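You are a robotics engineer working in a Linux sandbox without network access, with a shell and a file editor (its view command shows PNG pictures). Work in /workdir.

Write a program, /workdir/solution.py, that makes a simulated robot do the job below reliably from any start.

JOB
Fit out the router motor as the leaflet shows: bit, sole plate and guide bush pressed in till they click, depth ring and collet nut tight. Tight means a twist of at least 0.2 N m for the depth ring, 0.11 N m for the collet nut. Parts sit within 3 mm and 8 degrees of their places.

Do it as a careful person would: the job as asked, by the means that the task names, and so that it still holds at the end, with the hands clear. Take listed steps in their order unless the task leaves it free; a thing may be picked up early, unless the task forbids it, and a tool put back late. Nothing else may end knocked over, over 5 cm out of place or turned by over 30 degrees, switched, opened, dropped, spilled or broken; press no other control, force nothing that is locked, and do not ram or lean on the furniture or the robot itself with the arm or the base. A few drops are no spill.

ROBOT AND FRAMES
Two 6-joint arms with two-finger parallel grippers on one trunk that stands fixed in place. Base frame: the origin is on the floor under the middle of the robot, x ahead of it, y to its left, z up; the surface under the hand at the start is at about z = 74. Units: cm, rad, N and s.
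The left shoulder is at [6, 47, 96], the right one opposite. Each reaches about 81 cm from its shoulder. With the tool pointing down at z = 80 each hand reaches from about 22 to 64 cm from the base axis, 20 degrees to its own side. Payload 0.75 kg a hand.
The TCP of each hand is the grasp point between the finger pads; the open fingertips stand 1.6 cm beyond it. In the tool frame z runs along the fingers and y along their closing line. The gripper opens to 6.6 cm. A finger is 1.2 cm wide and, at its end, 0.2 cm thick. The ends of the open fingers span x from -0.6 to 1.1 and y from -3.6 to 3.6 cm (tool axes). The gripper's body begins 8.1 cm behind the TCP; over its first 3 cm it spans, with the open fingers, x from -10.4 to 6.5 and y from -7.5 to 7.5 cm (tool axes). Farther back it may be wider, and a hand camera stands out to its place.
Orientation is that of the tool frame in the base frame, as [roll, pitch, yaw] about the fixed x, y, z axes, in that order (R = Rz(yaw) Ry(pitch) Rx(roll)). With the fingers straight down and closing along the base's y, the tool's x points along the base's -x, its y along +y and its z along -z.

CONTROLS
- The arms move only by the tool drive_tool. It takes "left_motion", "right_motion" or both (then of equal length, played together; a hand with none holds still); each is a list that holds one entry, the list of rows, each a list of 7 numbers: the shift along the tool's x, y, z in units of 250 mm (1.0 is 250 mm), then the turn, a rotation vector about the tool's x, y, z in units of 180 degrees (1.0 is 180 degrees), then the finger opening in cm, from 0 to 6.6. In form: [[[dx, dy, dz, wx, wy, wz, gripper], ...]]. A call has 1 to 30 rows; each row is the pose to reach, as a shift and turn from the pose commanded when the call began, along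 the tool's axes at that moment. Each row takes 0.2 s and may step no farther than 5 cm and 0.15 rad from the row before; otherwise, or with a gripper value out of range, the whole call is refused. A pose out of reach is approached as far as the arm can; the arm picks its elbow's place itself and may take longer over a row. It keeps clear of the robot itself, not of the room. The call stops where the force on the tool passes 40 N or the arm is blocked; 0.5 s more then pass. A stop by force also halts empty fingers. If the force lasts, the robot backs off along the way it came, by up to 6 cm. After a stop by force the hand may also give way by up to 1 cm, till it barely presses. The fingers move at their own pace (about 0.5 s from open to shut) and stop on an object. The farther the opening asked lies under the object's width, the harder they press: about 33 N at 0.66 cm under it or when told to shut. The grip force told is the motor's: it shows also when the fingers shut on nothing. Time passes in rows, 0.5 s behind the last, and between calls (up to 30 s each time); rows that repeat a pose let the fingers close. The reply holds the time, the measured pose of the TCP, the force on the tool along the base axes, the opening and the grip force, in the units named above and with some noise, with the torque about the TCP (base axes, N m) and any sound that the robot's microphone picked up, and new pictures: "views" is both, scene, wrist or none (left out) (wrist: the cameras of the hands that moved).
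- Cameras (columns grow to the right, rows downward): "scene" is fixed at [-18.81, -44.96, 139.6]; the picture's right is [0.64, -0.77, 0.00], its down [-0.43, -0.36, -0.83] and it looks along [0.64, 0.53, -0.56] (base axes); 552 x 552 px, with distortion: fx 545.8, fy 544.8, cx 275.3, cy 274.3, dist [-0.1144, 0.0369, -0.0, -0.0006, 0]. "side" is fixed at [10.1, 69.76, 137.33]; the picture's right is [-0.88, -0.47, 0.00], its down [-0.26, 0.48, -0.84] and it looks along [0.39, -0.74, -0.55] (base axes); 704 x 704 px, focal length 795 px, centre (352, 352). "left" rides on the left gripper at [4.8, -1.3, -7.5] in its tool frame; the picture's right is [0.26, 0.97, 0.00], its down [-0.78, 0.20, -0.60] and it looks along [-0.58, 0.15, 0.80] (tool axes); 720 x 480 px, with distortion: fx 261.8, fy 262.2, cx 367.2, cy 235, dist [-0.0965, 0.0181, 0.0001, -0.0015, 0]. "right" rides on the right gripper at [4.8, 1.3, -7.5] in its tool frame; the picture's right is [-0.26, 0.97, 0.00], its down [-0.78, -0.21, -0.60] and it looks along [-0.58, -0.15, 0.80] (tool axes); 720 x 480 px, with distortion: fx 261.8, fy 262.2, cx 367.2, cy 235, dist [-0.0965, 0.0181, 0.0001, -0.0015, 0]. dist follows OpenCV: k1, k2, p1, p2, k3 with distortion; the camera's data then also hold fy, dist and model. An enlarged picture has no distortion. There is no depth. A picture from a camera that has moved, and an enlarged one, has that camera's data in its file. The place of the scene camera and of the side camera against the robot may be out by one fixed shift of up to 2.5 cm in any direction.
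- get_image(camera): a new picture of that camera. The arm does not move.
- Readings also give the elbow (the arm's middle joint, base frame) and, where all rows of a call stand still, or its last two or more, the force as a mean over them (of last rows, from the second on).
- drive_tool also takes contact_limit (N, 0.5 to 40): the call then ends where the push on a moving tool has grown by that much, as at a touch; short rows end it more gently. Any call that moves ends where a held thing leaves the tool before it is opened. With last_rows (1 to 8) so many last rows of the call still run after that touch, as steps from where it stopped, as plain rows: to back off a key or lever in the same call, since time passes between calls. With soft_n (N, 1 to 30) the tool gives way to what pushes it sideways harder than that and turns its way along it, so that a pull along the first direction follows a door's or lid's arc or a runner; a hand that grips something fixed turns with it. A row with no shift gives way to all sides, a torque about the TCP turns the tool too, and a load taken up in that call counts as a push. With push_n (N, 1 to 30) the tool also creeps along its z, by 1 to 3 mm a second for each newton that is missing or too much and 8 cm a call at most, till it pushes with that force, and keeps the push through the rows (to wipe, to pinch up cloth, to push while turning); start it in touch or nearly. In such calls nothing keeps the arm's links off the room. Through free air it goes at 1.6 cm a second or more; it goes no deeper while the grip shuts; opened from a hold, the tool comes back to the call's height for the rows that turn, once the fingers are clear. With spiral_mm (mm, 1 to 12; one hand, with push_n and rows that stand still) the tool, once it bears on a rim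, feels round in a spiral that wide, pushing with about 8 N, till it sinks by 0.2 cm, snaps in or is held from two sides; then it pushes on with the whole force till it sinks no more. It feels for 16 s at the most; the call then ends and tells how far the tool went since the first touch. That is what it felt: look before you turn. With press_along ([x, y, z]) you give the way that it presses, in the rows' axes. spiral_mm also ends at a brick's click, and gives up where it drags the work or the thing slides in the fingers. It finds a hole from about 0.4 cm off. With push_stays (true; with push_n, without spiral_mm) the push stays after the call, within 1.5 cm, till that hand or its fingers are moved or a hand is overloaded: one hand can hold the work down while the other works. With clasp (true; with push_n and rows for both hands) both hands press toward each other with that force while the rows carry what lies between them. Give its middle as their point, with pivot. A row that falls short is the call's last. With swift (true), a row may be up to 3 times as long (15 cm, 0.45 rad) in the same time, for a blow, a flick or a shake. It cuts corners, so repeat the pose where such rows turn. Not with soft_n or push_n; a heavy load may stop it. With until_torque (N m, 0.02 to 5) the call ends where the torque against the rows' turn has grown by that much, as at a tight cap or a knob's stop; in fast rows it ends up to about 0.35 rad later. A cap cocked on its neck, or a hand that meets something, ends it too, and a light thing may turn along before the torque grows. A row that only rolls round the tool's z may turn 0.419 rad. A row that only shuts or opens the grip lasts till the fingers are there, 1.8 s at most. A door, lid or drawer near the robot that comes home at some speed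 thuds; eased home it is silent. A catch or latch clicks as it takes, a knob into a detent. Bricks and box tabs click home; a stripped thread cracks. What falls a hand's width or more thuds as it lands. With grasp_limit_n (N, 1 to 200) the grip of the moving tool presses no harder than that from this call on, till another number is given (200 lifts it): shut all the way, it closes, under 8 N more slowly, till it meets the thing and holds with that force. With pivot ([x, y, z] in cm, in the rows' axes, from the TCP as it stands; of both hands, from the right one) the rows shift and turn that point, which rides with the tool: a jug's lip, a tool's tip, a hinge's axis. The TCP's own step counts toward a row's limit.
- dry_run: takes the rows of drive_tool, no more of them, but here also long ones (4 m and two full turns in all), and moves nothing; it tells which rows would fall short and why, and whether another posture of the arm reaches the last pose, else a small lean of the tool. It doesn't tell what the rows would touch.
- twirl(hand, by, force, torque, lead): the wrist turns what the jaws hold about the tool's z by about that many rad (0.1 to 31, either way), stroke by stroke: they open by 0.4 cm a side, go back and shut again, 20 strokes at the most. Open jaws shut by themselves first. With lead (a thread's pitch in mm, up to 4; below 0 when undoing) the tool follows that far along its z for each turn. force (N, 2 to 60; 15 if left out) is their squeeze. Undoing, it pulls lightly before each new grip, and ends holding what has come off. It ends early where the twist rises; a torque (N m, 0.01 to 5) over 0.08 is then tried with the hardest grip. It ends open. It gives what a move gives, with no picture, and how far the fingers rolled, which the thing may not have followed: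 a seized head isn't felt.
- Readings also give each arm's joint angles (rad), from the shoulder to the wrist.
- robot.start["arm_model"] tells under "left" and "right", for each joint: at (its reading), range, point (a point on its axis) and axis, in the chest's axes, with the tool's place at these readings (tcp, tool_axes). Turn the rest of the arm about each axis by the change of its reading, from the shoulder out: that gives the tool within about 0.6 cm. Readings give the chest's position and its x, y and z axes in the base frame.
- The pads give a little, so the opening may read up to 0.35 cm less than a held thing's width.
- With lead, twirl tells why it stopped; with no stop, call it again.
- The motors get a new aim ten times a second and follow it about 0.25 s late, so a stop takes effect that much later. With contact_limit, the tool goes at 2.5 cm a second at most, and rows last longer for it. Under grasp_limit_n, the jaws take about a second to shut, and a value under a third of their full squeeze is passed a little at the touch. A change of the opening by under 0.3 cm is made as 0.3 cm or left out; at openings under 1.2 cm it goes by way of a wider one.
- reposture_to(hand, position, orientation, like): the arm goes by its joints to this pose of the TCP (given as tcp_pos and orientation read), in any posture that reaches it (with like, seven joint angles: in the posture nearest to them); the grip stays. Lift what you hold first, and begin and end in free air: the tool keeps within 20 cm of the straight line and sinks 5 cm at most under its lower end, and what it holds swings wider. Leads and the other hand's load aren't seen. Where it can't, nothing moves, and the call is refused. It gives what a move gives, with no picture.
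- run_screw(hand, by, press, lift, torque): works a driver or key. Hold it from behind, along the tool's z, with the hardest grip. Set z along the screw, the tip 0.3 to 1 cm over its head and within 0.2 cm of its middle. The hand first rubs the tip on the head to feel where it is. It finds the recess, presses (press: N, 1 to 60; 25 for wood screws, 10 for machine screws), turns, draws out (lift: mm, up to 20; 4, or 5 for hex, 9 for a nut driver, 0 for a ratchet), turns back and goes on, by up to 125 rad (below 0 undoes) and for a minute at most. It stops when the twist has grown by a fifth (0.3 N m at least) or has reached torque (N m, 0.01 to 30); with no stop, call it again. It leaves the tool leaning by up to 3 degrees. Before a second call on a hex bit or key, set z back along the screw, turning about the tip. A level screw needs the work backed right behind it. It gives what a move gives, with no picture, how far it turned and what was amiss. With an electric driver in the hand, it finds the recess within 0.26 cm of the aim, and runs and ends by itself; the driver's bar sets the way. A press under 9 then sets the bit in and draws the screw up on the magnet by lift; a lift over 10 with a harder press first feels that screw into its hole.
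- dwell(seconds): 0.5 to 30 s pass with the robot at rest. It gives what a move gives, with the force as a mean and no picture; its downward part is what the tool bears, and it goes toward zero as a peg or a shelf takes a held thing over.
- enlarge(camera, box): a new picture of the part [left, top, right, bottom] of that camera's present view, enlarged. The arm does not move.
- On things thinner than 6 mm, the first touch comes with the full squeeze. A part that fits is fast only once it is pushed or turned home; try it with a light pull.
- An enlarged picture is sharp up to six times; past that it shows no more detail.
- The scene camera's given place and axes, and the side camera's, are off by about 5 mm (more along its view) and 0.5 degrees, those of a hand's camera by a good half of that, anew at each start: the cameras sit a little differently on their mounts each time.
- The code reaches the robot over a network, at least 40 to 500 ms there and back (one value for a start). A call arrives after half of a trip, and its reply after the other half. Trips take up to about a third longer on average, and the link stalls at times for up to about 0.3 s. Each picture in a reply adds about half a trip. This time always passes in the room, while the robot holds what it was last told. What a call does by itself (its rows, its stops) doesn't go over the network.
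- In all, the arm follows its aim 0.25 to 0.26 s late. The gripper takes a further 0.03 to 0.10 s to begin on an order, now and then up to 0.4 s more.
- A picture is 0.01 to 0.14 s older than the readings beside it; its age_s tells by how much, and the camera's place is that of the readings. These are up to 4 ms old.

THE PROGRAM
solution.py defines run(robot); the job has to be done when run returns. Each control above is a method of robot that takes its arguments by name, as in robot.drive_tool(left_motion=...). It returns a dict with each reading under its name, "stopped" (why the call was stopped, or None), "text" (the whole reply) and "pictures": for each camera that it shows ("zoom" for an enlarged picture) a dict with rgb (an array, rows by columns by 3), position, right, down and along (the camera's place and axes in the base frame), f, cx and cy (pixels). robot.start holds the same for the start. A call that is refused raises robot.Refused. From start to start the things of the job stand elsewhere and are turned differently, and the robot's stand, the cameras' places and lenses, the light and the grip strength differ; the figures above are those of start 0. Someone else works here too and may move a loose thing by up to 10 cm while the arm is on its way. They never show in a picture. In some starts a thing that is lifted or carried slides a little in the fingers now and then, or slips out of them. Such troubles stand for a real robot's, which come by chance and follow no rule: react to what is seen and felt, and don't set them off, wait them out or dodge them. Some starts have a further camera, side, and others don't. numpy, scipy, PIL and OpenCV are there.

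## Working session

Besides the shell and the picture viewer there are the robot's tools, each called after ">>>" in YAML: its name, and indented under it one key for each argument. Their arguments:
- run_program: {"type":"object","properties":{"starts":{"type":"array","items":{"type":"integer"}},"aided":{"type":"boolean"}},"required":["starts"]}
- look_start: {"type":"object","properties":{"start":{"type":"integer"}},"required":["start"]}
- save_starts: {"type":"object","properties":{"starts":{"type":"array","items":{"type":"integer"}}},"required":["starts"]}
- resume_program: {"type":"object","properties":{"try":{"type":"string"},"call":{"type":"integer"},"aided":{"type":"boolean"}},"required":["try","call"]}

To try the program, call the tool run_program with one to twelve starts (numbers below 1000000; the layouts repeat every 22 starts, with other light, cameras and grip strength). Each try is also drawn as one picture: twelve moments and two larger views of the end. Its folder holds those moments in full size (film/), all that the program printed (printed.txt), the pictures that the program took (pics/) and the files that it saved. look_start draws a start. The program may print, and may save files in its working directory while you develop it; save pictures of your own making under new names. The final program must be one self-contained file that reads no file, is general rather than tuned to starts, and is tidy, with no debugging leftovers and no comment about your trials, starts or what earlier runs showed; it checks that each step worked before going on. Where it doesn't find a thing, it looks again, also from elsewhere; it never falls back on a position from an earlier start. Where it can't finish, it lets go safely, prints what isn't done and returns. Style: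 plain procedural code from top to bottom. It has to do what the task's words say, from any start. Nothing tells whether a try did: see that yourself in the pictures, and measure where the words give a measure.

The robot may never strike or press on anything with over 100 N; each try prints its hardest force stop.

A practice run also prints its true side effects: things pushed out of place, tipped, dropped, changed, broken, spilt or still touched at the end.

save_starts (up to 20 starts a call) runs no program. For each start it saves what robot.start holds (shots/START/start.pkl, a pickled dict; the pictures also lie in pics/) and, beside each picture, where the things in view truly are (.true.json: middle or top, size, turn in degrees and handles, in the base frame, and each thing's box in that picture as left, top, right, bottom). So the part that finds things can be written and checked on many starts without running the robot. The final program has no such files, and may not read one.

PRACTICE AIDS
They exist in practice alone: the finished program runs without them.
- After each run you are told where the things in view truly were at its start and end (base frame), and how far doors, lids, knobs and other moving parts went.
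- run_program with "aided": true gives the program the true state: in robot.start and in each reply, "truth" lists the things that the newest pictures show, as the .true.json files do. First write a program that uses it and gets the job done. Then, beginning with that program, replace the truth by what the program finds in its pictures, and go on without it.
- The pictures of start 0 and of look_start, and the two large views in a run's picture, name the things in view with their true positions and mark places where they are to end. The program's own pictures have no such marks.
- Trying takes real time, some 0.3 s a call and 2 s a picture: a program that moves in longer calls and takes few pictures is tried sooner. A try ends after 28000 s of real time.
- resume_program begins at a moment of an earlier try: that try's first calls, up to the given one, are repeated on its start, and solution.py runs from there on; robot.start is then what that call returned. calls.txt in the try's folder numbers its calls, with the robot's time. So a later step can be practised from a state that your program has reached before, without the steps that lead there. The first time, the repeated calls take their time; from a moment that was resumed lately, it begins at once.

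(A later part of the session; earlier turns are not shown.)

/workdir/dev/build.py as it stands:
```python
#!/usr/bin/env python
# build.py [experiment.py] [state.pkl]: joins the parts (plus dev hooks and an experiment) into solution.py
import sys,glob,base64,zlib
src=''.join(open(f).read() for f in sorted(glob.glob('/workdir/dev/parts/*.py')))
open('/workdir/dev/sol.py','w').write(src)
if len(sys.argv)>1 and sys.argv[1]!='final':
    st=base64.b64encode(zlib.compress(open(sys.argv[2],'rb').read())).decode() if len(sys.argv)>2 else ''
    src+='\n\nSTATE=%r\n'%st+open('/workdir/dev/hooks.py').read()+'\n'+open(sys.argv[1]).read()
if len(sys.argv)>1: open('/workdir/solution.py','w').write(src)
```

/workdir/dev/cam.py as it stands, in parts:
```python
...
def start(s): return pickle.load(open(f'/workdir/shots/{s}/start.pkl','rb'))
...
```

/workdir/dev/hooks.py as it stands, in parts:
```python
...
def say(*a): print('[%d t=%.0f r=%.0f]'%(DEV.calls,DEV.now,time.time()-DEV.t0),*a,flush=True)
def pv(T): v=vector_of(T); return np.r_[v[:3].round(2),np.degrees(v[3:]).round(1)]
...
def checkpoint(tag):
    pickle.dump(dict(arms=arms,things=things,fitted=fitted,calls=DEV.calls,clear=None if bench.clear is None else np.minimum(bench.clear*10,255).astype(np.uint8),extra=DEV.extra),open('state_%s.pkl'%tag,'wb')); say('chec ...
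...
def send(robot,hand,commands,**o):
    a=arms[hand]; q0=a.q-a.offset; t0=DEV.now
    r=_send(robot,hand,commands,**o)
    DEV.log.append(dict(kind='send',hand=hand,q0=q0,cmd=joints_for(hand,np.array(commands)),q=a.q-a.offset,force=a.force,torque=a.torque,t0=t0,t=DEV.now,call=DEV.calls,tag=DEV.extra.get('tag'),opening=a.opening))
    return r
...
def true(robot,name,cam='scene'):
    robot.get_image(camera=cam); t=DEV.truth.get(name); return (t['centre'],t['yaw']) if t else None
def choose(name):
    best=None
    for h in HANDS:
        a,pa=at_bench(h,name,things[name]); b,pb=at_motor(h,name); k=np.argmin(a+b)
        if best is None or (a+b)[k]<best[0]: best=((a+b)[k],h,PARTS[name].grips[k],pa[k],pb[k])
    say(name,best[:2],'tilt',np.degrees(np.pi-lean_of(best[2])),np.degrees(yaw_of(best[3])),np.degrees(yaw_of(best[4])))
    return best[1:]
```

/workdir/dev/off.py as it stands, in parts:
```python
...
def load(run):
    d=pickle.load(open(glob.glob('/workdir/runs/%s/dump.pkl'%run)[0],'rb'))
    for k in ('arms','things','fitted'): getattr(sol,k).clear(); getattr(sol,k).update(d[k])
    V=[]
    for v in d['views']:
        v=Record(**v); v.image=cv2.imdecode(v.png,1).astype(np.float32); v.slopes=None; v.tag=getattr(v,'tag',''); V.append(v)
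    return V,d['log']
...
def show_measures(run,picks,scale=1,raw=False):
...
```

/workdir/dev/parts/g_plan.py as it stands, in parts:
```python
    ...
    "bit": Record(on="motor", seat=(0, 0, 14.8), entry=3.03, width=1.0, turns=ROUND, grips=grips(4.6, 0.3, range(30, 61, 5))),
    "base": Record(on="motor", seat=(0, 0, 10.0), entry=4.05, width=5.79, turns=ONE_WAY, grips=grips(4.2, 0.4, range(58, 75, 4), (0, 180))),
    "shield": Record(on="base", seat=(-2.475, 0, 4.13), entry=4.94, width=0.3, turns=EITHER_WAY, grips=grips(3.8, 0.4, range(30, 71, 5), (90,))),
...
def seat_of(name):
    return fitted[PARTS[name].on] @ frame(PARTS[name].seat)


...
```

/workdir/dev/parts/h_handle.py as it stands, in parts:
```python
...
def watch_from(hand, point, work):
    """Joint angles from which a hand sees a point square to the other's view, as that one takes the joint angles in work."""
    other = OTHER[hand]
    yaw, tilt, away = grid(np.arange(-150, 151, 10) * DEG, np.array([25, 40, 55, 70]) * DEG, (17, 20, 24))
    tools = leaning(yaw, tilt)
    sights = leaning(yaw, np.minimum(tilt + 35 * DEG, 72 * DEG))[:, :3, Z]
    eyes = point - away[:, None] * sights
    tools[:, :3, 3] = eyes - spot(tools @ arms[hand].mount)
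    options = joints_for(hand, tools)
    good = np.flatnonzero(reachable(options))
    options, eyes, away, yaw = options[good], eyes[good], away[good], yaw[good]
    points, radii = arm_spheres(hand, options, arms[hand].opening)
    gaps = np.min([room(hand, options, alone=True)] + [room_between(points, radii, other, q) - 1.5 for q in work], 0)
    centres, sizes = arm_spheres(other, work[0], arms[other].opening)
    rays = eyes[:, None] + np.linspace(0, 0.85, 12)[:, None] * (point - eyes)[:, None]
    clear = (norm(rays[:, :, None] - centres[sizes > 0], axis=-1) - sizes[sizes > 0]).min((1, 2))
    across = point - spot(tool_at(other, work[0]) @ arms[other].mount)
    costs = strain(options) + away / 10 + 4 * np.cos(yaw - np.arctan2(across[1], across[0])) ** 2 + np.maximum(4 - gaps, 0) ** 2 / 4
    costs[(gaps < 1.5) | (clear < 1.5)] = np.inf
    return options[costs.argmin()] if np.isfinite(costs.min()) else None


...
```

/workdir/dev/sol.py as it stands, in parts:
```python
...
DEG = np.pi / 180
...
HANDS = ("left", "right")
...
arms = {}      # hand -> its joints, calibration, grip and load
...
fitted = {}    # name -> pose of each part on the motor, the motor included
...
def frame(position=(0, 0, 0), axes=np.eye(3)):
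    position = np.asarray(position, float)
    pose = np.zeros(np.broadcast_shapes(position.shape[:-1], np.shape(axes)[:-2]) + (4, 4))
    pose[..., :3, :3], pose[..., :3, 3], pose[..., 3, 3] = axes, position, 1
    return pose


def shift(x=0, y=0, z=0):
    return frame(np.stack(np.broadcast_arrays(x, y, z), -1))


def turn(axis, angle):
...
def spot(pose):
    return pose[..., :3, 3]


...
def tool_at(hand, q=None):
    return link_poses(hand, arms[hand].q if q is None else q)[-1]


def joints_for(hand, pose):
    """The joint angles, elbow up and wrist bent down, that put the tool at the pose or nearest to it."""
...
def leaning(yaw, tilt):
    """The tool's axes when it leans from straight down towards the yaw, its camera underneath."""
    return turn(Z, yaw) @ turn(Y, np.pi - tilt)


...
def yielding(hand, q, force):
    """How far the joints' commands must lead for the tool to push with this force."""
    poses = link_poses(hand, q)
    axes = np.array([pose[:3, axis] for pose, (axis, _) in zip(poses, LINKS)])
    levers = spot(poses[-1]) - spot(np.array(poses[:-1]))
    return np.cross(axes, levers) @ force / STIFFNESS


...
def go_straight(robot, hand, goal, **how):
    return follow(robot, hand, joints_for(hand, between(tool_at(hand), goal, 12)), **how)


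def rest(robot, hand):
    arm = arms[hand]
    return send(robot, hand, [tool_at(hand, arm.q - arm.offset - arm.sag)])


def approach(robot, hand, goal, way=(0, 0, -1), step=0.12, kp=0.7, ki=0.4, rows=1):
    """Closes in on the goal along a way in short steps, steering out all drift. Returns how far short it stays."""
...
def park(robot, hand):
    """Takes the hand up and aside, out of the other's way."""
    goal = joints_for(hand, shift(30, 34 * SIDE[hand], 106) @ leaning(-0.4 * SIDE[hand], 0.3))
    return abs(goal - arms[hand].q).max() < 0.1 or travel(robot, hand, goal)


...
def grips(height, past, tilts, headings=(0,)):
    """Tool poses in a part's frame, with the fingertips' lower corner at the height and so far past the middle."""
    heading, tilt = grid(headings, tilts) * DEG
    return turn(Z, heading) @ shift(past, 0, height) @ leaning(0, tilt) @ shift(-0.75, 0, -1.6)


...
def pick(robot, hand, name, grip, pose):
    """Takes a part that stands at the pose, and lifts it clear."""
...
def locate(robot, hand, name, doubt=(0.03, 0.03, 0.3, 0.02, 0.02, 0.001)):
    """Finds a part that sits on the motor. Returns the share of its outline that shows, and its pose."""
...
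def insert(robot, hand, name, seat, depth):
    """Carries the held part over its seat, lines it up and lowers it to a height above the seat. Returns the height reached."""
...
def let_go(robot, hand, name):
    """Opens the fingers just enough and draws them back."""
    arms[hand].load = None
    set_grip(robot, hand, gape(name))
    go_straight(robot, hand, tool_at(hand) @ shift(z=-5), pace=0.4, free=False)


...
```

View /workdir/tmp/a.png

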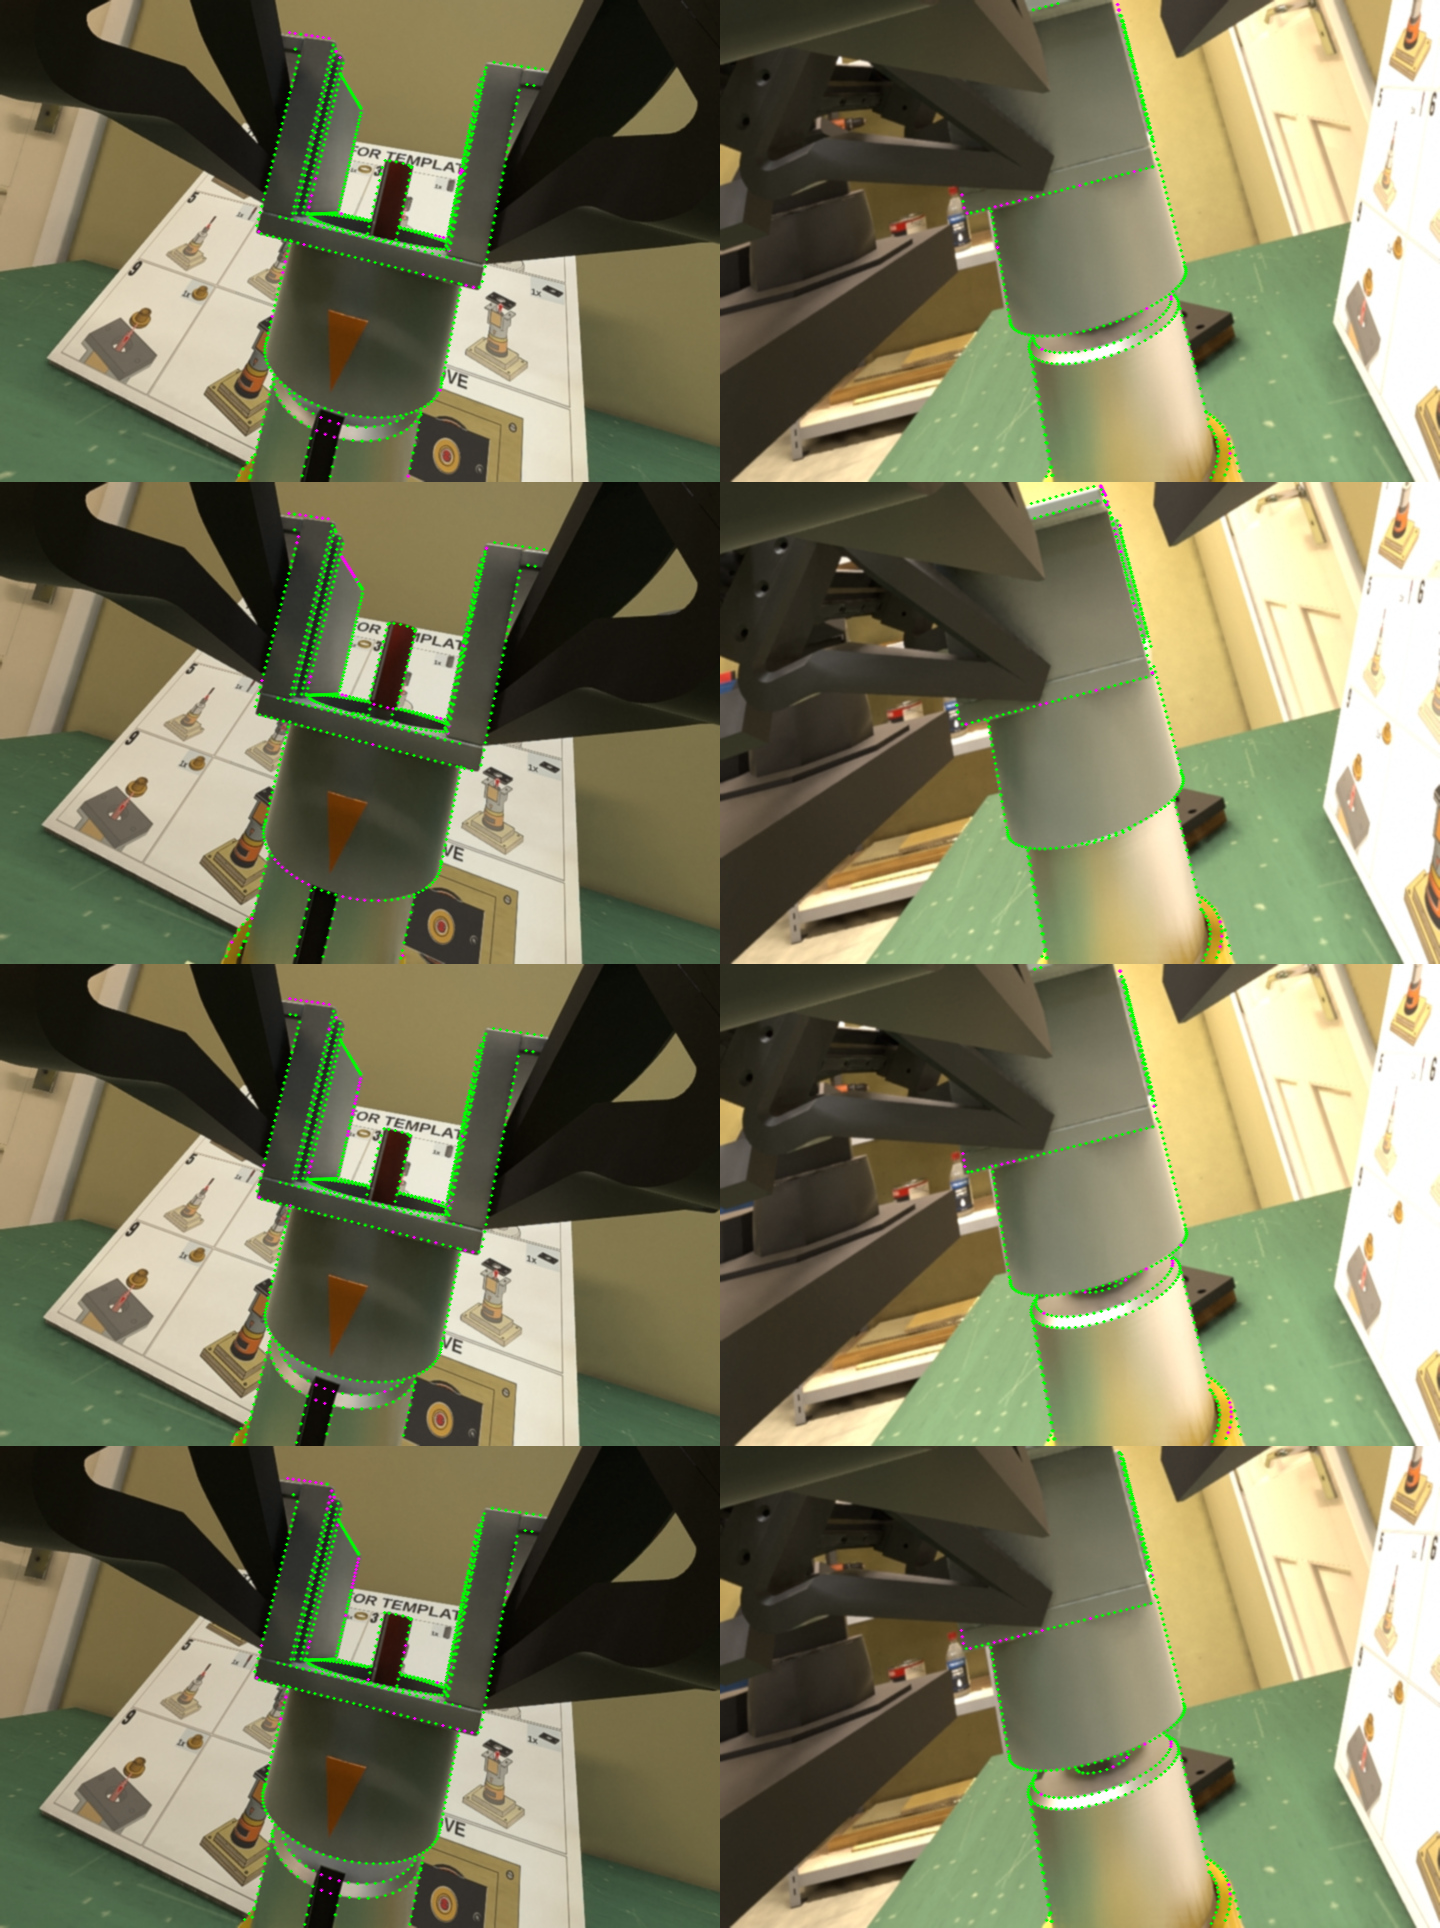

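```bash
cd /workdir/dev && python -c "
from off import *
V,log=load('027_start0')
for l in log:
    if l['kind']=='send' and l['hand']=='left' and l['call']<532: print(l['call'],l['q'],len(l['cmd']))
s=pickle.load(open('/workdir/shots/0/start.pkl','rb'))
for j in s['arm_model']['left']['joints'] if 'joints' in s['arm_model']['left'] else s['arm_model']['left']: print(j)
"; ls ../runs/027_start0/film
```

```text
517 [-0.531  1.012  1.027 -0.343  2.075  2.884] 25
519 [-0.547  0.97   1.208 -0.336  1.949  2.916] 6
521 [-0.554  0.938  1.299 -0.339  1.886  2.92 ] 5
522 [-0.56   0.925  1.346 -0.342  1.851  2.929] 5
523 [-0.56   0.925  1.346 -0.342  1.851  2.929] 1
524 [-0.56   0.924  1.345 -0.341  1.85   2.93 ] 3
525 [-0.559  0.846  1.364 -0.344  1.91   2.911] 7
528 [-1.096  0.659  1.028  0.937  1.126 -1.387] 44
at
range
point
axis
slides
tcp
tool_axes
00_724s.png
01_724s.png
02_763s.png
03_763s.png
04_763s.png
05_804s.png
06_804s.png
07_818s.png
08_818s.png
09_818s.png
10_823s.png
11_823s.png
```

View /workdir/runs/027_start0/film.png

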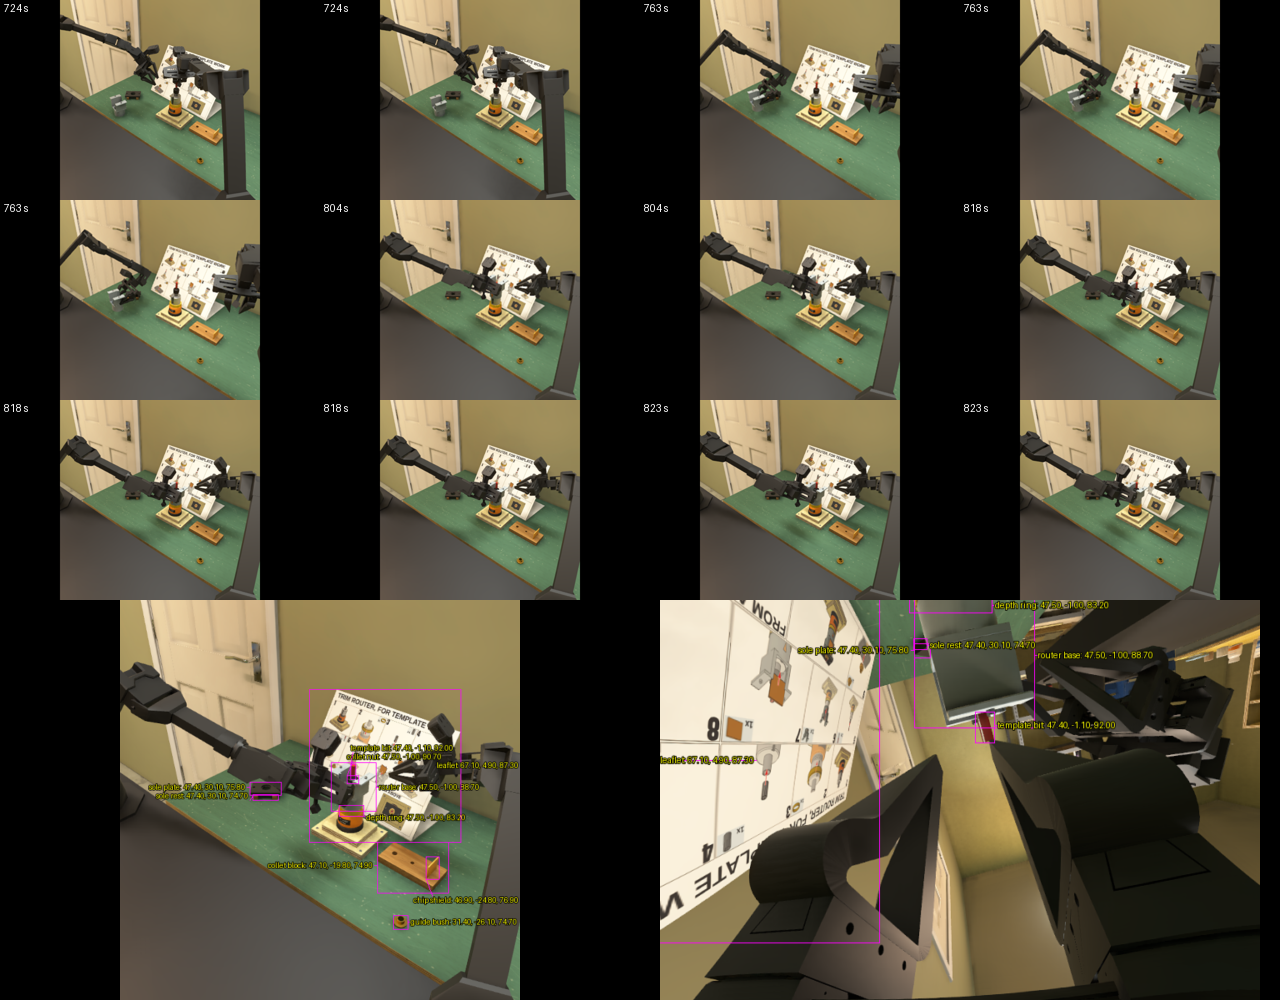

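```bash
cd /workdir/dev && python -c "
import pickle
s=pickle.load(open('/workdir/shots/0/start.pkl','rb'))
for h in ('left','right'): print(s['arm_model'][h]['range'])
print(s.keys())
"; cat /workdir/tmp/layouts.txt | head -60
```

```text
[[-3.05433, 3.05433], [-1.81514, 1.22173], [0.0, 0.0], [0.03491, 3.10669], [-3.05433, 3.05433], [-1.8326, 2.19911], [-3.05433, 3.05433]]
[[-3.05433, 3.05433], [-1.81514, 1.22173], [0.0, 0.0], [0.03491, 3.10669], [-3.05433, 3.05433], [-1.8326, 2.19911], [-3.05433, 3.05433]]
dict_keys(['stopped', 'text', 'time', 'left_tcp_pos', 'left_orientation', 'left_force', 'left_torque', 'left_opening', 'left_grasp_force', 'left_joint angles', 'left_elbow', 'right_tcp_pos', 'right_orientation', 'right_force', 'right_torque', 'right_opening', 'right_grasp_force', 'right_joint angles', 'right_elbow', 'chest position', 'chest axes', 'pictures', 'arm_model'])
0 ['scene', 'right', 'left', 'side'] [28.69, 4.31, 104.14] [35.99, -26.57, 107.14] [0.0, 0.0, 96.01] [-18.81 -44.96 139.6 ]
     chip shield [47.0, -24.8, 76.9] [4.6, 0.3, 4.8] -3.0 0
     collet [40.4, -30.8, 75.3] [1.2, 1.1, 2.6] -179.0 0
     collet block [47.2, -19.7, 74.9] [15.0, 7.0, 1.8] -93.0 0
     collet nut [33.2, -14.2, 75.1] [2.7, 2.6, 2.2] -5.0 0
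     depth ring [32.5, -0.5, 74.7] [5.9, 5.8, 1.4] 117.0 0
     guide bush [31.4, -26.1, 74.7] [2.9, 2.9, 1.4] -121.0 0
     leaflet [67.1, 4.9, 87.3] [42.0, 19.3, 26.5] -96.0 0
     router base [31.2, 23.5, 78.8] [9.0, 5.8, 9.6] 74.0 0
     sole plate [47.4, 30.1, 75.8] [9.0, 5.8, 0.8] -51.0 0
     sole rest [47.4, 30.1, 74.7] [7.0, 7.0, 1.4] -51.0 0
     template bit [47.2, -19.7, 77.6] [1.0, 1.0, 6.4] -93.0 0
1 ['scene', 'right', 'left', 'side'] [27.82, 21.85, 112.65] [33.56, -11.23, 104.25] [-0.0, 0.01, 96.01] [ -3.94  75.93 138.88]
     chip shield [50.6, -16.8, 76.9] [4.6, 0.3, 4.8] -3.0 0
     collet [32.6, -4.8, 75.3] [1.2, 1.1, 2.6] -22.0 0
     collet block [50.9, -11.7, 74.9] [15.0, 7.0, 1.8] -93.0 0
     collet nut [32.5, 13.2, 75.1] [2.7, 2.6, 2.2] -135.0 0
     depth ring [41.6, -8.2, 74.7] [5.9, 5.8, 1.4] -176.0 0
     guide bush [34.4, 7.6, 74.7] [2.9, 2.9, 1.4] -168.0 0
     router base [38.8, 28.1, 78.8] [9.0, 5.8, 9.6] 55.0 0
     sole plate [57.1, 39.5, 75.8] [9.0, 5.8, 0.8] -91.0 0
     template bit [50.9, -11.7, 77.6] [1.0, 1.0, 6.4] -93.0 0
2 ['scene', 'right', 'left', 'side'] [26.35, 12.1, 107.05] [26.59, -11.55, 106.81] [0.01, -0.01, 96.01] [ 21.92 -64.26 141.57]
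     chip shield [36.8, -27.0, 76.9] [4.6, 0.3, 4.8] -11.0 0
     collet [30.4, -3.4, 75.3] [1.2, 1.1, 2.6] -26.0 0
     collet block [37.8, -22.1, 74.9] [15.0, 7.0, 1.8] -101.0 0
     collet nut [46.7, -15.1, 75.1] [2.7, 2.6, 2.2] -36.0 0
     depth ring [49.2, 15.3, 74.7] [5.9, 5.8, 1.4] 114.0 0
     guide bush [33.2, -9.7, 74.7] [2.9, 2.9, 1.4] 0.0 0
     router base [66.5, 28.8, 78.8] [9.0, 5.8, 9.6] -117.0 0
     sole plate [50.2, 32.1, 75.8] [9.0, 5.8, 0.8] -65.0 0
     sole rest [50.2, 32.1, 74.7] [7.0, 7.0, 1.4] -65.0 0
     template bit [37.8, -22.1, 77.6] [1.0, 1.0, 6.4] -101.0 0
3 ['scene', 'right', 'left', 'side'] [34.21, 9.17, 104.19] [33.2, -25.45, 111.41] [-0.01, 0.02, 96.0] [ 13.45 -76.58 141.52]
     chip shield [50.6, -26.1, 76.9] [4.6, 0.3, 4.8] 10.0 0
     collet [35.2, -27.9, 75.3] [1.2, 1.1, 2.6] 80.0 0
     collet block [49.7, -21.1, 74.9] [15.0, 7.0, 1.8] -80.0 0
     collet nut [63.6, -34.6, 75.1] [2.7, 2.6, 2.2] -97.0 0
     depth ring [49.1, 15.4, 74.7] [5.9, 5.8, 1.4] -33.0 0
     guide bush [37.7, -21.3, 74.7] [2.9, 2.9, 1.4] 123.0 0
     leaflet [69.8, 3.7, 87.3] [42.0, 19.3, 26.5] -90.0 0
     router base [33.4, 6.1, 78.8] [9.0, 5.8, 9.6] 153.0 0
     sole plate [48.4, 31.1, 75.8] [9.0, 5.8, 0.8] -75.0 0
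     sole rest [48.4, 31.1, 74.7] [7.0, 7.0, 1.4] -75.0 0
     template bit [49.7, -21.1, 77.6] [1.0, 1.0, 6.4] -80.0 0
4 ['scene', 'right', 'left', 'side'] [34.26, 9.11, 104.21] [32.34, -14.39, 104.36] [-0.0, 0.0, 96.0] [-17.29 -38.06 149.11]
     chip shield [45.0, -26.0, 76.9] [4.6, 0.3, 4.8] 0.0 0
     collet [32.3, -4.1, 75.3] [1.2, 1.1, 2.6] 22.0 0
     collet block [45.0, -21.0, 74.9] [15.0, 7.0, 1.8] -90.0 0
     collet nut [31.8, -16.5, 75.1] [2.7, 2.6, 2.2] -152.0 0
     depth ring [30.3, 10.0, 74.7] [5.9, 5.8, 1.4] -145.0 0
     guide bush [34.9, -23.5, 74.7] [2.9, 2.9, 1.4] -173.0 0
     leaflet [61.2, 3.7, 87.3] [42.0, 19.3, 26.5] -93.0 0
     router base [34.1, 25.1, 78.8] [9.0, 5.8, 9.6] 76.0 0
     sole plate [47.9, 31.8, 75.8] [9.0, 5.8, 0.8] -77.0 0
     sole rest [47.9, 31.8, 74.7] [7.0, 7.0, 1.4] -77.0 0
     template bit [45.0, -21.0, 77.6] [1.0, 1.0, 6.4] -90.0 0
5 ['scene', 'right', 'left', 'side'] [26.89, 10.89, 107.48] [32.51, -14.04, 104.32] [-0.01, 0.0, 96.0] [ 54.68  64.09 152.84]
     chip shield [44.5, -18.6, 76.9] [4.6, 0.3, 4.8] 2.0 0
     collet [56.5, 18.9, 75.3] [1.2, 1.1, 2.6] 56.0 0
```

```bash
cd /workdir/dev && sed -i 's/seat=(0, 0, 10.0), entry=4.05/seat=(0, 0, 9.92), entry=4.12/' parts/g_plan.py && sed -i 's/^LOWEST, HIGHEST = .*/LOWEST, HIGHEST = np.array([[-2.6, -1.5, 0.42, -2.85, 0.14, -2.85], [2.6, 1.16, 2.85, 2.85, 2.12, 2.85]])/' parts/c_arms.py && cat > x12.py <<'E'
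def experiment(robot):
    fitted['base']=seat_of('base')
    name='shield'
    hand,grip,pose,seat=choose(name)
    pick(robot,hand,name,grip,pose)
    checkpoint('shield_held')
    z=insert(robot,hand,name,seat,0.6); say('height',z, true(robot,'chip shield'))
    checkpoint('shield_in')
    let_go(robot,hand,name); fitted[name]=seat_of(name)
    for h in HANDS: f,T=locate(robot,h,name,(0.05,0.05,0.3,0.02,0.02,0.05)); say(f,pv(inv(fitted['base'])@T))
    checkpoint('shield')
    name='sole'
    hand,grip,pose,seat=choose(name)
    pick(robot,hand,name,grip,pose)
    checkpoint('sole_held')
    z=insert(robot,hand,name,seat,0.0); say('height',z, true(robot,'sole plate'))
    checkpoint('sole_in')
E
python build.py x12.py ../runs/027_start0/state_base.pkl
```

```text
(no output)
```

>>> resume_program:
  try: "027_start0"
  call: 582
  aided: true

```text
start 0: the program ran to its end; ended at 983 s after 155 calls; force stops 0; side effects: trim sole is still touched; picture: runs/028_start0/film.png
truly, at the start (base frame, cm): collet middle [40.4, -30.8, 75.3], turned -179.0 degrees; router base middle [31.2, 23.5, 78.8], turned 74.0 degrees; chip shield middle [47.0, -24.8, 76.9], turned -3.0 degrees; depth ring middle [32.5, -0.5, 74.7], turned 117.0 degrees; collet nut middle [33.2, -14.2, 75.1], turned -5.0 degrees; template bit middle [47.2, -19.7, 77.6], turned -93.0 degrees; sole plate middle [47.4, 30.1, 75.8], turned -51.0 degrees; guide bush middle [31.4, -26.1, 74.7], turned -121.0 degrees; collet block middle [47.2, -19.7, 74.9], turned -93.0 degrees; leaflet middle [67.1, 4.9, 87.3], turned -96.0 degrees; sole rest middle [47.4, 30.1, 74.7], turned -51.0 degrees
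truly, at the end (base frame, cm): router base middle [47.6, -1.1, 88.7], turned -90.0 degrees; chip shield middle [45.2, -1.1, 90.5], turned 90.0 degrees; depth ring middle [47.5, -1.0, 83.2], turned 167.0 degrees; collet nut middle [47.5, -1.0, 90.7], turned 46.0 degrees; template bit middle [47.6, -1.0, 92.0], turned -39.0 degrees; sole plate middle [47.7, -1.1, 93.6], turned -90.0 degrees; guide bush middle [31.4, -26.1, 74.7], turned -121.0 degrees; leaflet middle [67.1, 4.9, 87.3], turned -96.0 degrees; collet block middle [47.0, -19.8, 74.9], turned -93.0 degrees; sole rest middle [47.4, 30.1, 74.7], turned -51.0 degrees
648 t=905 r=113] held 0.83 [ 0.03 -0.06  0.11 -0.1  -0.9   0.1 ] 5.71
[648 t=905 r=113] checkpoint sole_held
[652 t=914 r=120] measure 0.80 [   0.04    0.18    3.72    0.6     0.3  -179.4 ] slip [-0.01 -0.05  0.01  0.1   0.3   0.5 ] [(0.62, array([-0.03, -0.05,  0.  ])), (0.79, array([ 0.02, -0.07,  0.05]))]
[655 t=916 r=123] measure 0.56 [ -0.1    0.06   1.47   0.3    1.1  179.5 ] slip [ 0.04  0.03 -0.02  0.9  -0.3  -0.3 ] [(0.54, array([ 0.04, -0.04,  0.1 ])), (0.74, array([ 0.09, -0.04,  0.02]))]
[664 t=925 r=131] short 0.5641111496015441 [[-26. -28. -21. -16. -16. -16.  -9.  -9.]
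 [ -9.   1.  10.   6.   5.   0.  -2.  -1.]] [-1.5 -0.1  0.4]
[666 t=925 r=133] measure 0.53 [   0.19   -0.02    0.48    1.5    -2.3  -179.3 ] slip [-0.05  0.06 -0.08  0.9   0.2   0.4 ] [(0.53, array([-0.02,  0.03,  0.17])), (0.73, array([ 0.08, -0.02,  0.02]))]
[669 t=927 r=137] measure 0.76 [   0.29    0.14    1.84    1.2     0.2  -179.8 ] slip [ 0.02 -0.12  0.08 -1.2  -0.4  -0.4 ] [(0.54, array([-0.03, -0.11,  0.02])), (0.76, array([ 0.05, -0.05,  0.04]))]
[672 t=930 r=140] measure 0.75 [  0.15   0.11   1.42  -0.    -0.7  179.8 ] slip [ 0.01 -0.01  0.03  0.    0.2  -0.1 ] [(0.56, array([-0.03, -0.1 , -0.  ])), (0.74, array([ 0.06, -0.04,  0.03]))]
[696 t=950 r=158] short 0.24034466119721287 [[-5. -4.  2.  2.  3.  4.  4.  5.  5.  5.]
 [ 5.  9.  2.  1.  2. -0. -1. -1. -1.  0.]] [-0.2  0.2  2.5]
[698 t=950 r=160] measure 0.74 [ -0.05  -0.02   0.21  -2.2    2.5  179.6 ] slip [ 0.07 -0.02 -0.04  0.5   0.2  -0.2 ] [(0.56, array([ 0.05, -0.12,  0.04])), (0.72, array([ 0.16, -0.07,  0.1 ]))]
[701 t=953 r=163] measure 0.46 [ -0.06  -0.15   1.19  -1.6    5.4  179.1 ] slip [ 0.06  0.19 -0.01  2.3  -0.3  -0.1 ] [(0.54, array([0.11, 0.07, 0.26])), (0.72, array([ 0.13, -0.06,  0.01]))]
[704 t=955 r=166] measure 0.72 [   0.25    0.33    1.97    0.7     3.4  -179.6 ] slip [-0.07 -0.18  0.05 -2.1   0.2   0.1 ] [(0.56, array([ 0.03, -0.13,  0.04])), (0.75, array([ 0.12, -0.08,  0.03]))]
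[729 t=977 r=186] short 0.1681228346829471 [[2. 5. 4. 3. 2. 4. 4. 4. 3. 2.]
 [7. 6. 5. 5. 5. 2. 2. 2. 2. 2.]] [-3.8  2.4  1.2]
[734 t=982 r=191] short 0.19071376136108142 [-3.8  3.3  2.9]
[736 t=982 r=193] measure 0.74 [  0.    -0.07   0.16  -0.8    0.3  179.5 ] slip [ 0.08  0.02 -0.05 -0.5   0.5  -0.3 ] [(0.72, array([ 0.09, -0.09,  0.07])), (0.72, array([ 0.24, -0.08,  0.12]))]
[737 t=982 r=194] height 0.16322473039584762 ([47.7, -1.1, 93.6], -90.0)
[737 t=982 r=194] checkpoint sole_in
[737 t=982 r=194] end
```

```bash
cd /workdir/dev && head -32 ../runs/028_start0/printed.txt; python -c "
from off import *
V,log=load('028_start0'); print([(i,l['name']) for i,l in enumerate([l for l in log if l['kind']=='measure'])])
show_measures('028_start0',[1,-9,-8,-1],1)"
```

```text
[582 t=0 r=48] shield (np.float64(0.07372992995602948), 'right') tilt 40.00000000000001 -92.43906788690391 0.1820564997209206
[585 t=833 r=54] look 0.81 [-0.15  0.11 -0.08  0.    0.    0.2 ]
[587 t=835 r=55] look 0.81 [ 0.01 -0.03  0.06  0.    0.   -0.1 ]
[592 t=841 r=58] at grip [ 0.04 -0.05 -0.01 -0.3  -0.1   0.2 ]
[593 t=842 r=59] opening 0.18 32.7 [ 0.04 -0.05 -0.01 -0.3  -0.1   0.2 ]
[595 t=844 r=61] held 0.83 [ 0.01  0.1  -0.08 -0.8   0.3   0.8 ] 0.18
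[595 t=844 r=61] checkpoint shield_held
[599 t=854 r=69] measure 0.74 [-0.02 -0.21  8.85 -0.3   0.2   1.  ] slip [-0.08 -0.14  0.11  0.   -0.1   1.  ] [(0.67, array([-0.22, -0.09,  0.1 ])), (0.64, array([-0.03,  0.03, -0.02]))]
[602 t=856 r=73] measure 0.82 [ 0.06 -0.21  6.3   0.   -0.1   0.5 ] slip [ 0.01 -0.11  0.05  0.1  -0.    0.3 ] [(0.69, array([0.02, 0.01, 0.03])), (0.67, array([-0.05,  0.07, -0.04]))]
[614 t=867 r=81] short -0.019447028623687856 [[ 5.  4.  5.  4. -3. -4. -6. -2. -7. -0.]
 [ 9.  8.  6.  6.  2.  1. -2.  3.  3.  3.]] [1.3 0.1 0.9]
[627 t=879 r=92] short 0.03703420872334107 [2.  2.2 0.1]
[629 t=879 r=94] measure 0.80 [ 0.02  0.04  0.57  0.2  -0.3  -0.2 ] slip [ 0.05  0.08 -0.02  0.8  -0.5   0.2 ] [(0.78, array([ 0.02, -0.02,  0.02])), (0.66, array([-0.06, -0.  ,  0.04]))]
[630 t=879 r=95] height 0.5693561054645757 ([45.0, -1.0, 91.0], 89.0)
[630 t=879 r=95] checkpoint shield_in
[633 t=883 r=99] 0.845448937026798 [-2.42  0.    4.17  0.1  -1.3  -0.1 ]
[634 t=883 r=100] 0.8610293387879728 [-2.48  0.    4.13  0.1  -0.1  -0.4 ]
[634 t=883 r=100] checkpoint shield
[634 t=883 r=100] sole (np.float64(0.7953229202496531), 'left') tilt 40.00000000000001 -140.48142873112872 -179.81794350027909
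[637 t=893 r=105] look 0.85 [0.02 0.11 0.02 0.   0.   0.1 ]
[639 t=895 r=106] look 0.83 [ 0.06  0.   -0.    0.    0.   -0.  ]
[645 t=902 r=110] at grip [ 0.02 -0.05  0.11 -0.1  -0.1   0.3 ]
[646 t=903 r=110] opening 5.71 32.7 [ 0.07  0.08  0.1  -0.3  -0.2   0.2 ]
[648 t=905 r=113] held 0.83 [ 0.03 -0.06  0.11 -0.1  -0.9   0.1 ] 5.71
[648 t=905 r=113] checkpoint sole_held
[652 t=914 r=120] measure 0.80 [   0.04    0.18    3.72    0.6     0.3  -179.4 ] slip [-0.01 -0.05  0.01  0.1   0.3   0.5 ] [(0.62, array([-0.03, -0.05,  0.  ])), (0.79, array([ 0.02, -0.07,  0.05]))]
[655 t=916 r=123] measure 0.56 [ -0.1    0.06   1.47   0.3    1.1  179.5 ] slip [ 0.04  0.03 -0.02  0.9  -0.3  -0.3 ] [(0.54, array([ 0.04, -0.04,  0.1 ])), (0.74, array([ 0.09, -0.04,  0.02]))]
[664 t=925 r=131] short 0.5641111496015441 [[-26. -28. -21. -16. -16. -16.  -9.  -9.]
 [ -9.   1.  10.   6.   5.   0.  -2.  -1.]] [-1.5 -0.1  0.4]
[666 t=925 r=133] measure 0.53 [   0.19   -0.02    0.48    1.5    -2.3  -179.3 ] slip [-0.05  0.06 -0.08  0.9   0.2   0.4 ] [(0.53, array([-0.02,  0.03,  0.17])), (0.73, array([ 0.08, -0.02,  0.02]))]
[669 t=927 r=137] measure 0.76 [   0.29    0.14    1.84    1.2     0.2  -179.8 ] slip [ 0.02 -0.12  0.08 -1.2  -0.4  -0.4 ] [(0.54, array([-0.03, -0.11,  0.02])), (0.76, array([ 0.05, -0.05,  0.04]))]
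[672 t=930 r=140] measure 0.75 [  0.15   0.11   1.42  -0.    -0.7  179.8 ] slip [ 0.01 -0.01  0.03  0.    0.2  -0.1 ] [(0.56, array([-0.03, -0.1 , -0.  ])), (0.74, array([ 0.06, -0.04,  0.03]))]
[(0, 'shield'), (1, 'shield'), (2, 'shield'), (3, 'shield'), (4, 'shield'), (5, 'sole'), (6, 'sole'), (7, 'sole'), (8, 'sole'), (9, 'sole'), (10, 'sole'), (11, 'sole'), (12, 'sole'), (13, 'sole')]
```

View /workdir/tmp/a.png

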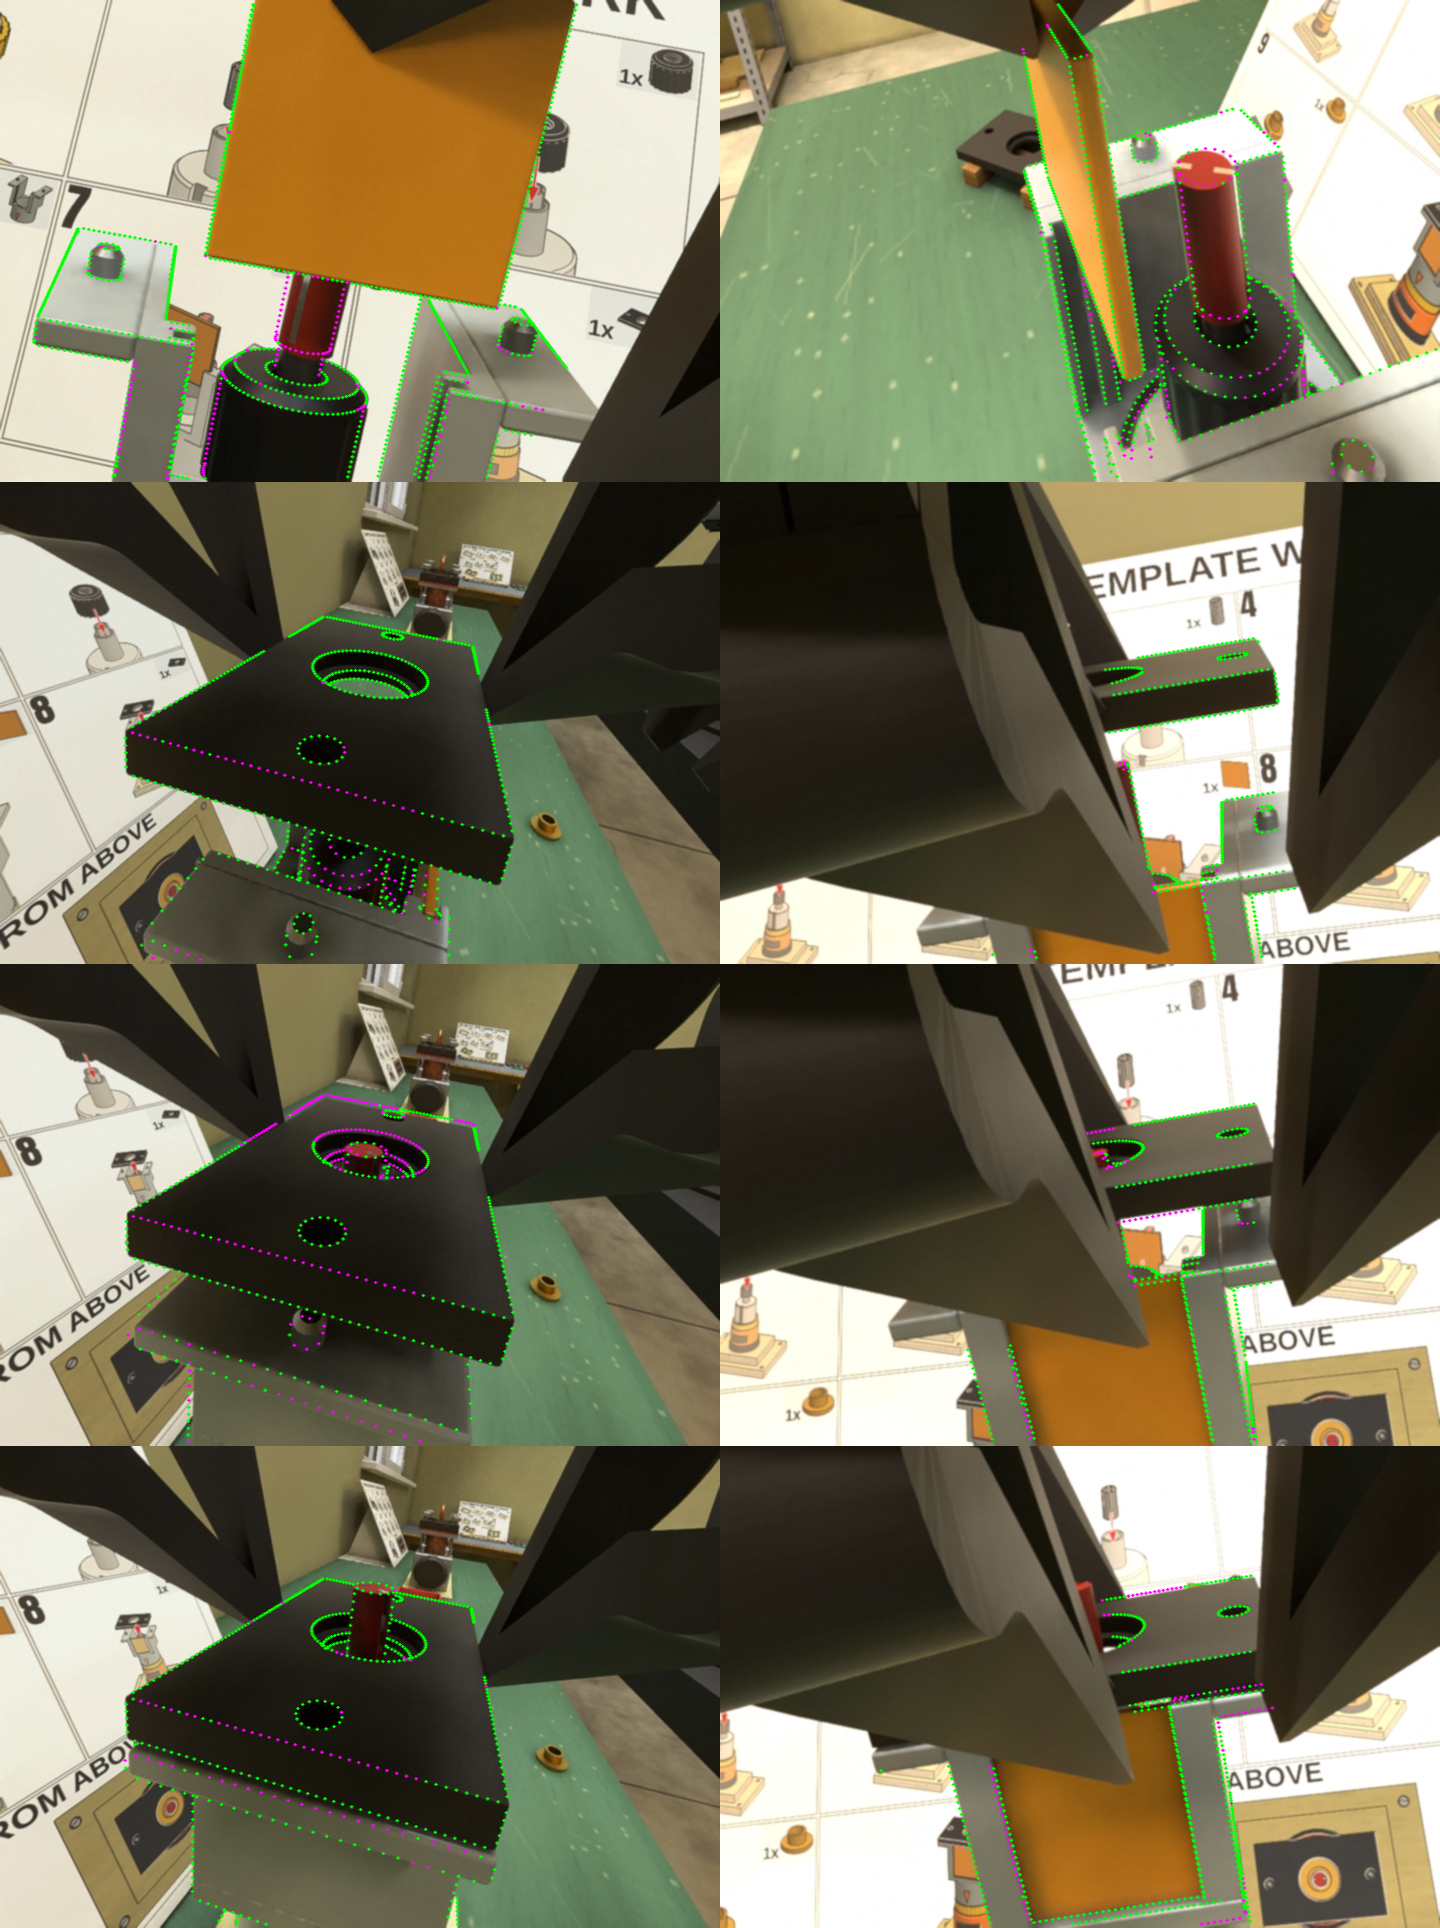

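```bash
cd /workdir/dev && python - <<'E'
import re
p='parts/h_handle.py'; s=open(p).read()
s=s.replace("np.array([25, 40, 55, 70]) * DEG, (17, 20, 24))","np.array([40, 50, 60]) * DEG, (17, 20, 24))").replace("leaning(yaw, np.minimum(tilt + 35 * DEG, 72 * DEG))","leaning(yaw, tilt + 12 * DEG)")
open(p,'w').write(s)
E
cat > x13.py <<'E'
def press(robot,hand,name):
    a=arms[hand]; T0=tool_at(hand); want=np.zeros(3)
    for F in range(4,33,2):
        want+=0.5*((0,0,F)-a.force)
        goal=shift(z=tool_at(hand)[2,3]-T0[2,3])@T0
        q=joints_for(hand,goal)
        told,ok=send(robot,hand,[tool_at(hand,q-a.offset-a.sag+yielding(hand,q,-want))]*2)
        say(F,want,a.force,pv(inv(frame(spot(T0)))@tool_at(hand)@inv(frame((0,0,0),T0[:3,:3]))),a.opening)
        if 'snap' in told or not ok: break
    rest(robot,hand)
def experiment(robot):
    name='sole'; hand='left'; a=arms[hand]
    grip=inv(seat_of(name))@tool_at(hand)
    let_go(robot,hand,name); fitted[name]=seat_of(name)@shift(z=0.17)
    for h in HANDS: f,T=locate(robot,h,name); say(f,pv(inv(fitted['base'])@T))
    say(true(robot,'sole plate'))
    G=fitted[name]@turn(Z,np.pi)@grips(0.77,0,[40],(90,))[0]
    a.grip=3.6
    go_straight(robot,hand,shift(z=1.5)@G,pace=.5)
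    approach(robot,hand,shift(z=-.1)@G)
    press(robot,hand,name)
    go_straight(robot,hand,shift(z=2)@G,pace=.5)
    fitted[name]=seat_of(name)
    for h in HANDS: f,T=locate(robot,h,name); say(f,pv(inv(fitted['base'])@T))
    say(true(robot,'sole plate'))
    checkpoint('sole')
    name='bush'
    hand,grip,pose,seat=choose(name)
    pick(robot,hand,name,grip,pose)
    checkpoint('bush_held')
    z=insert(robot,hand,name,seat,0.15); say('height',z, true(robot,'guide bush'))
    checkpoint('bush_in')
    press(robot,hand,name)
    let_go(robot,hand,name); fitted[name]=seat_of(name)
    for h in HANDS: f,T=locate(robot,h,name); say(f,pv(inv(fitted['sole'])@T))
    checkpoint('bush')
    for h in HANDS: park(robot,h)
E
python build.py x13.py ../runs/028_start0/state_sole_in.pkl
```

```text
(no output)
```

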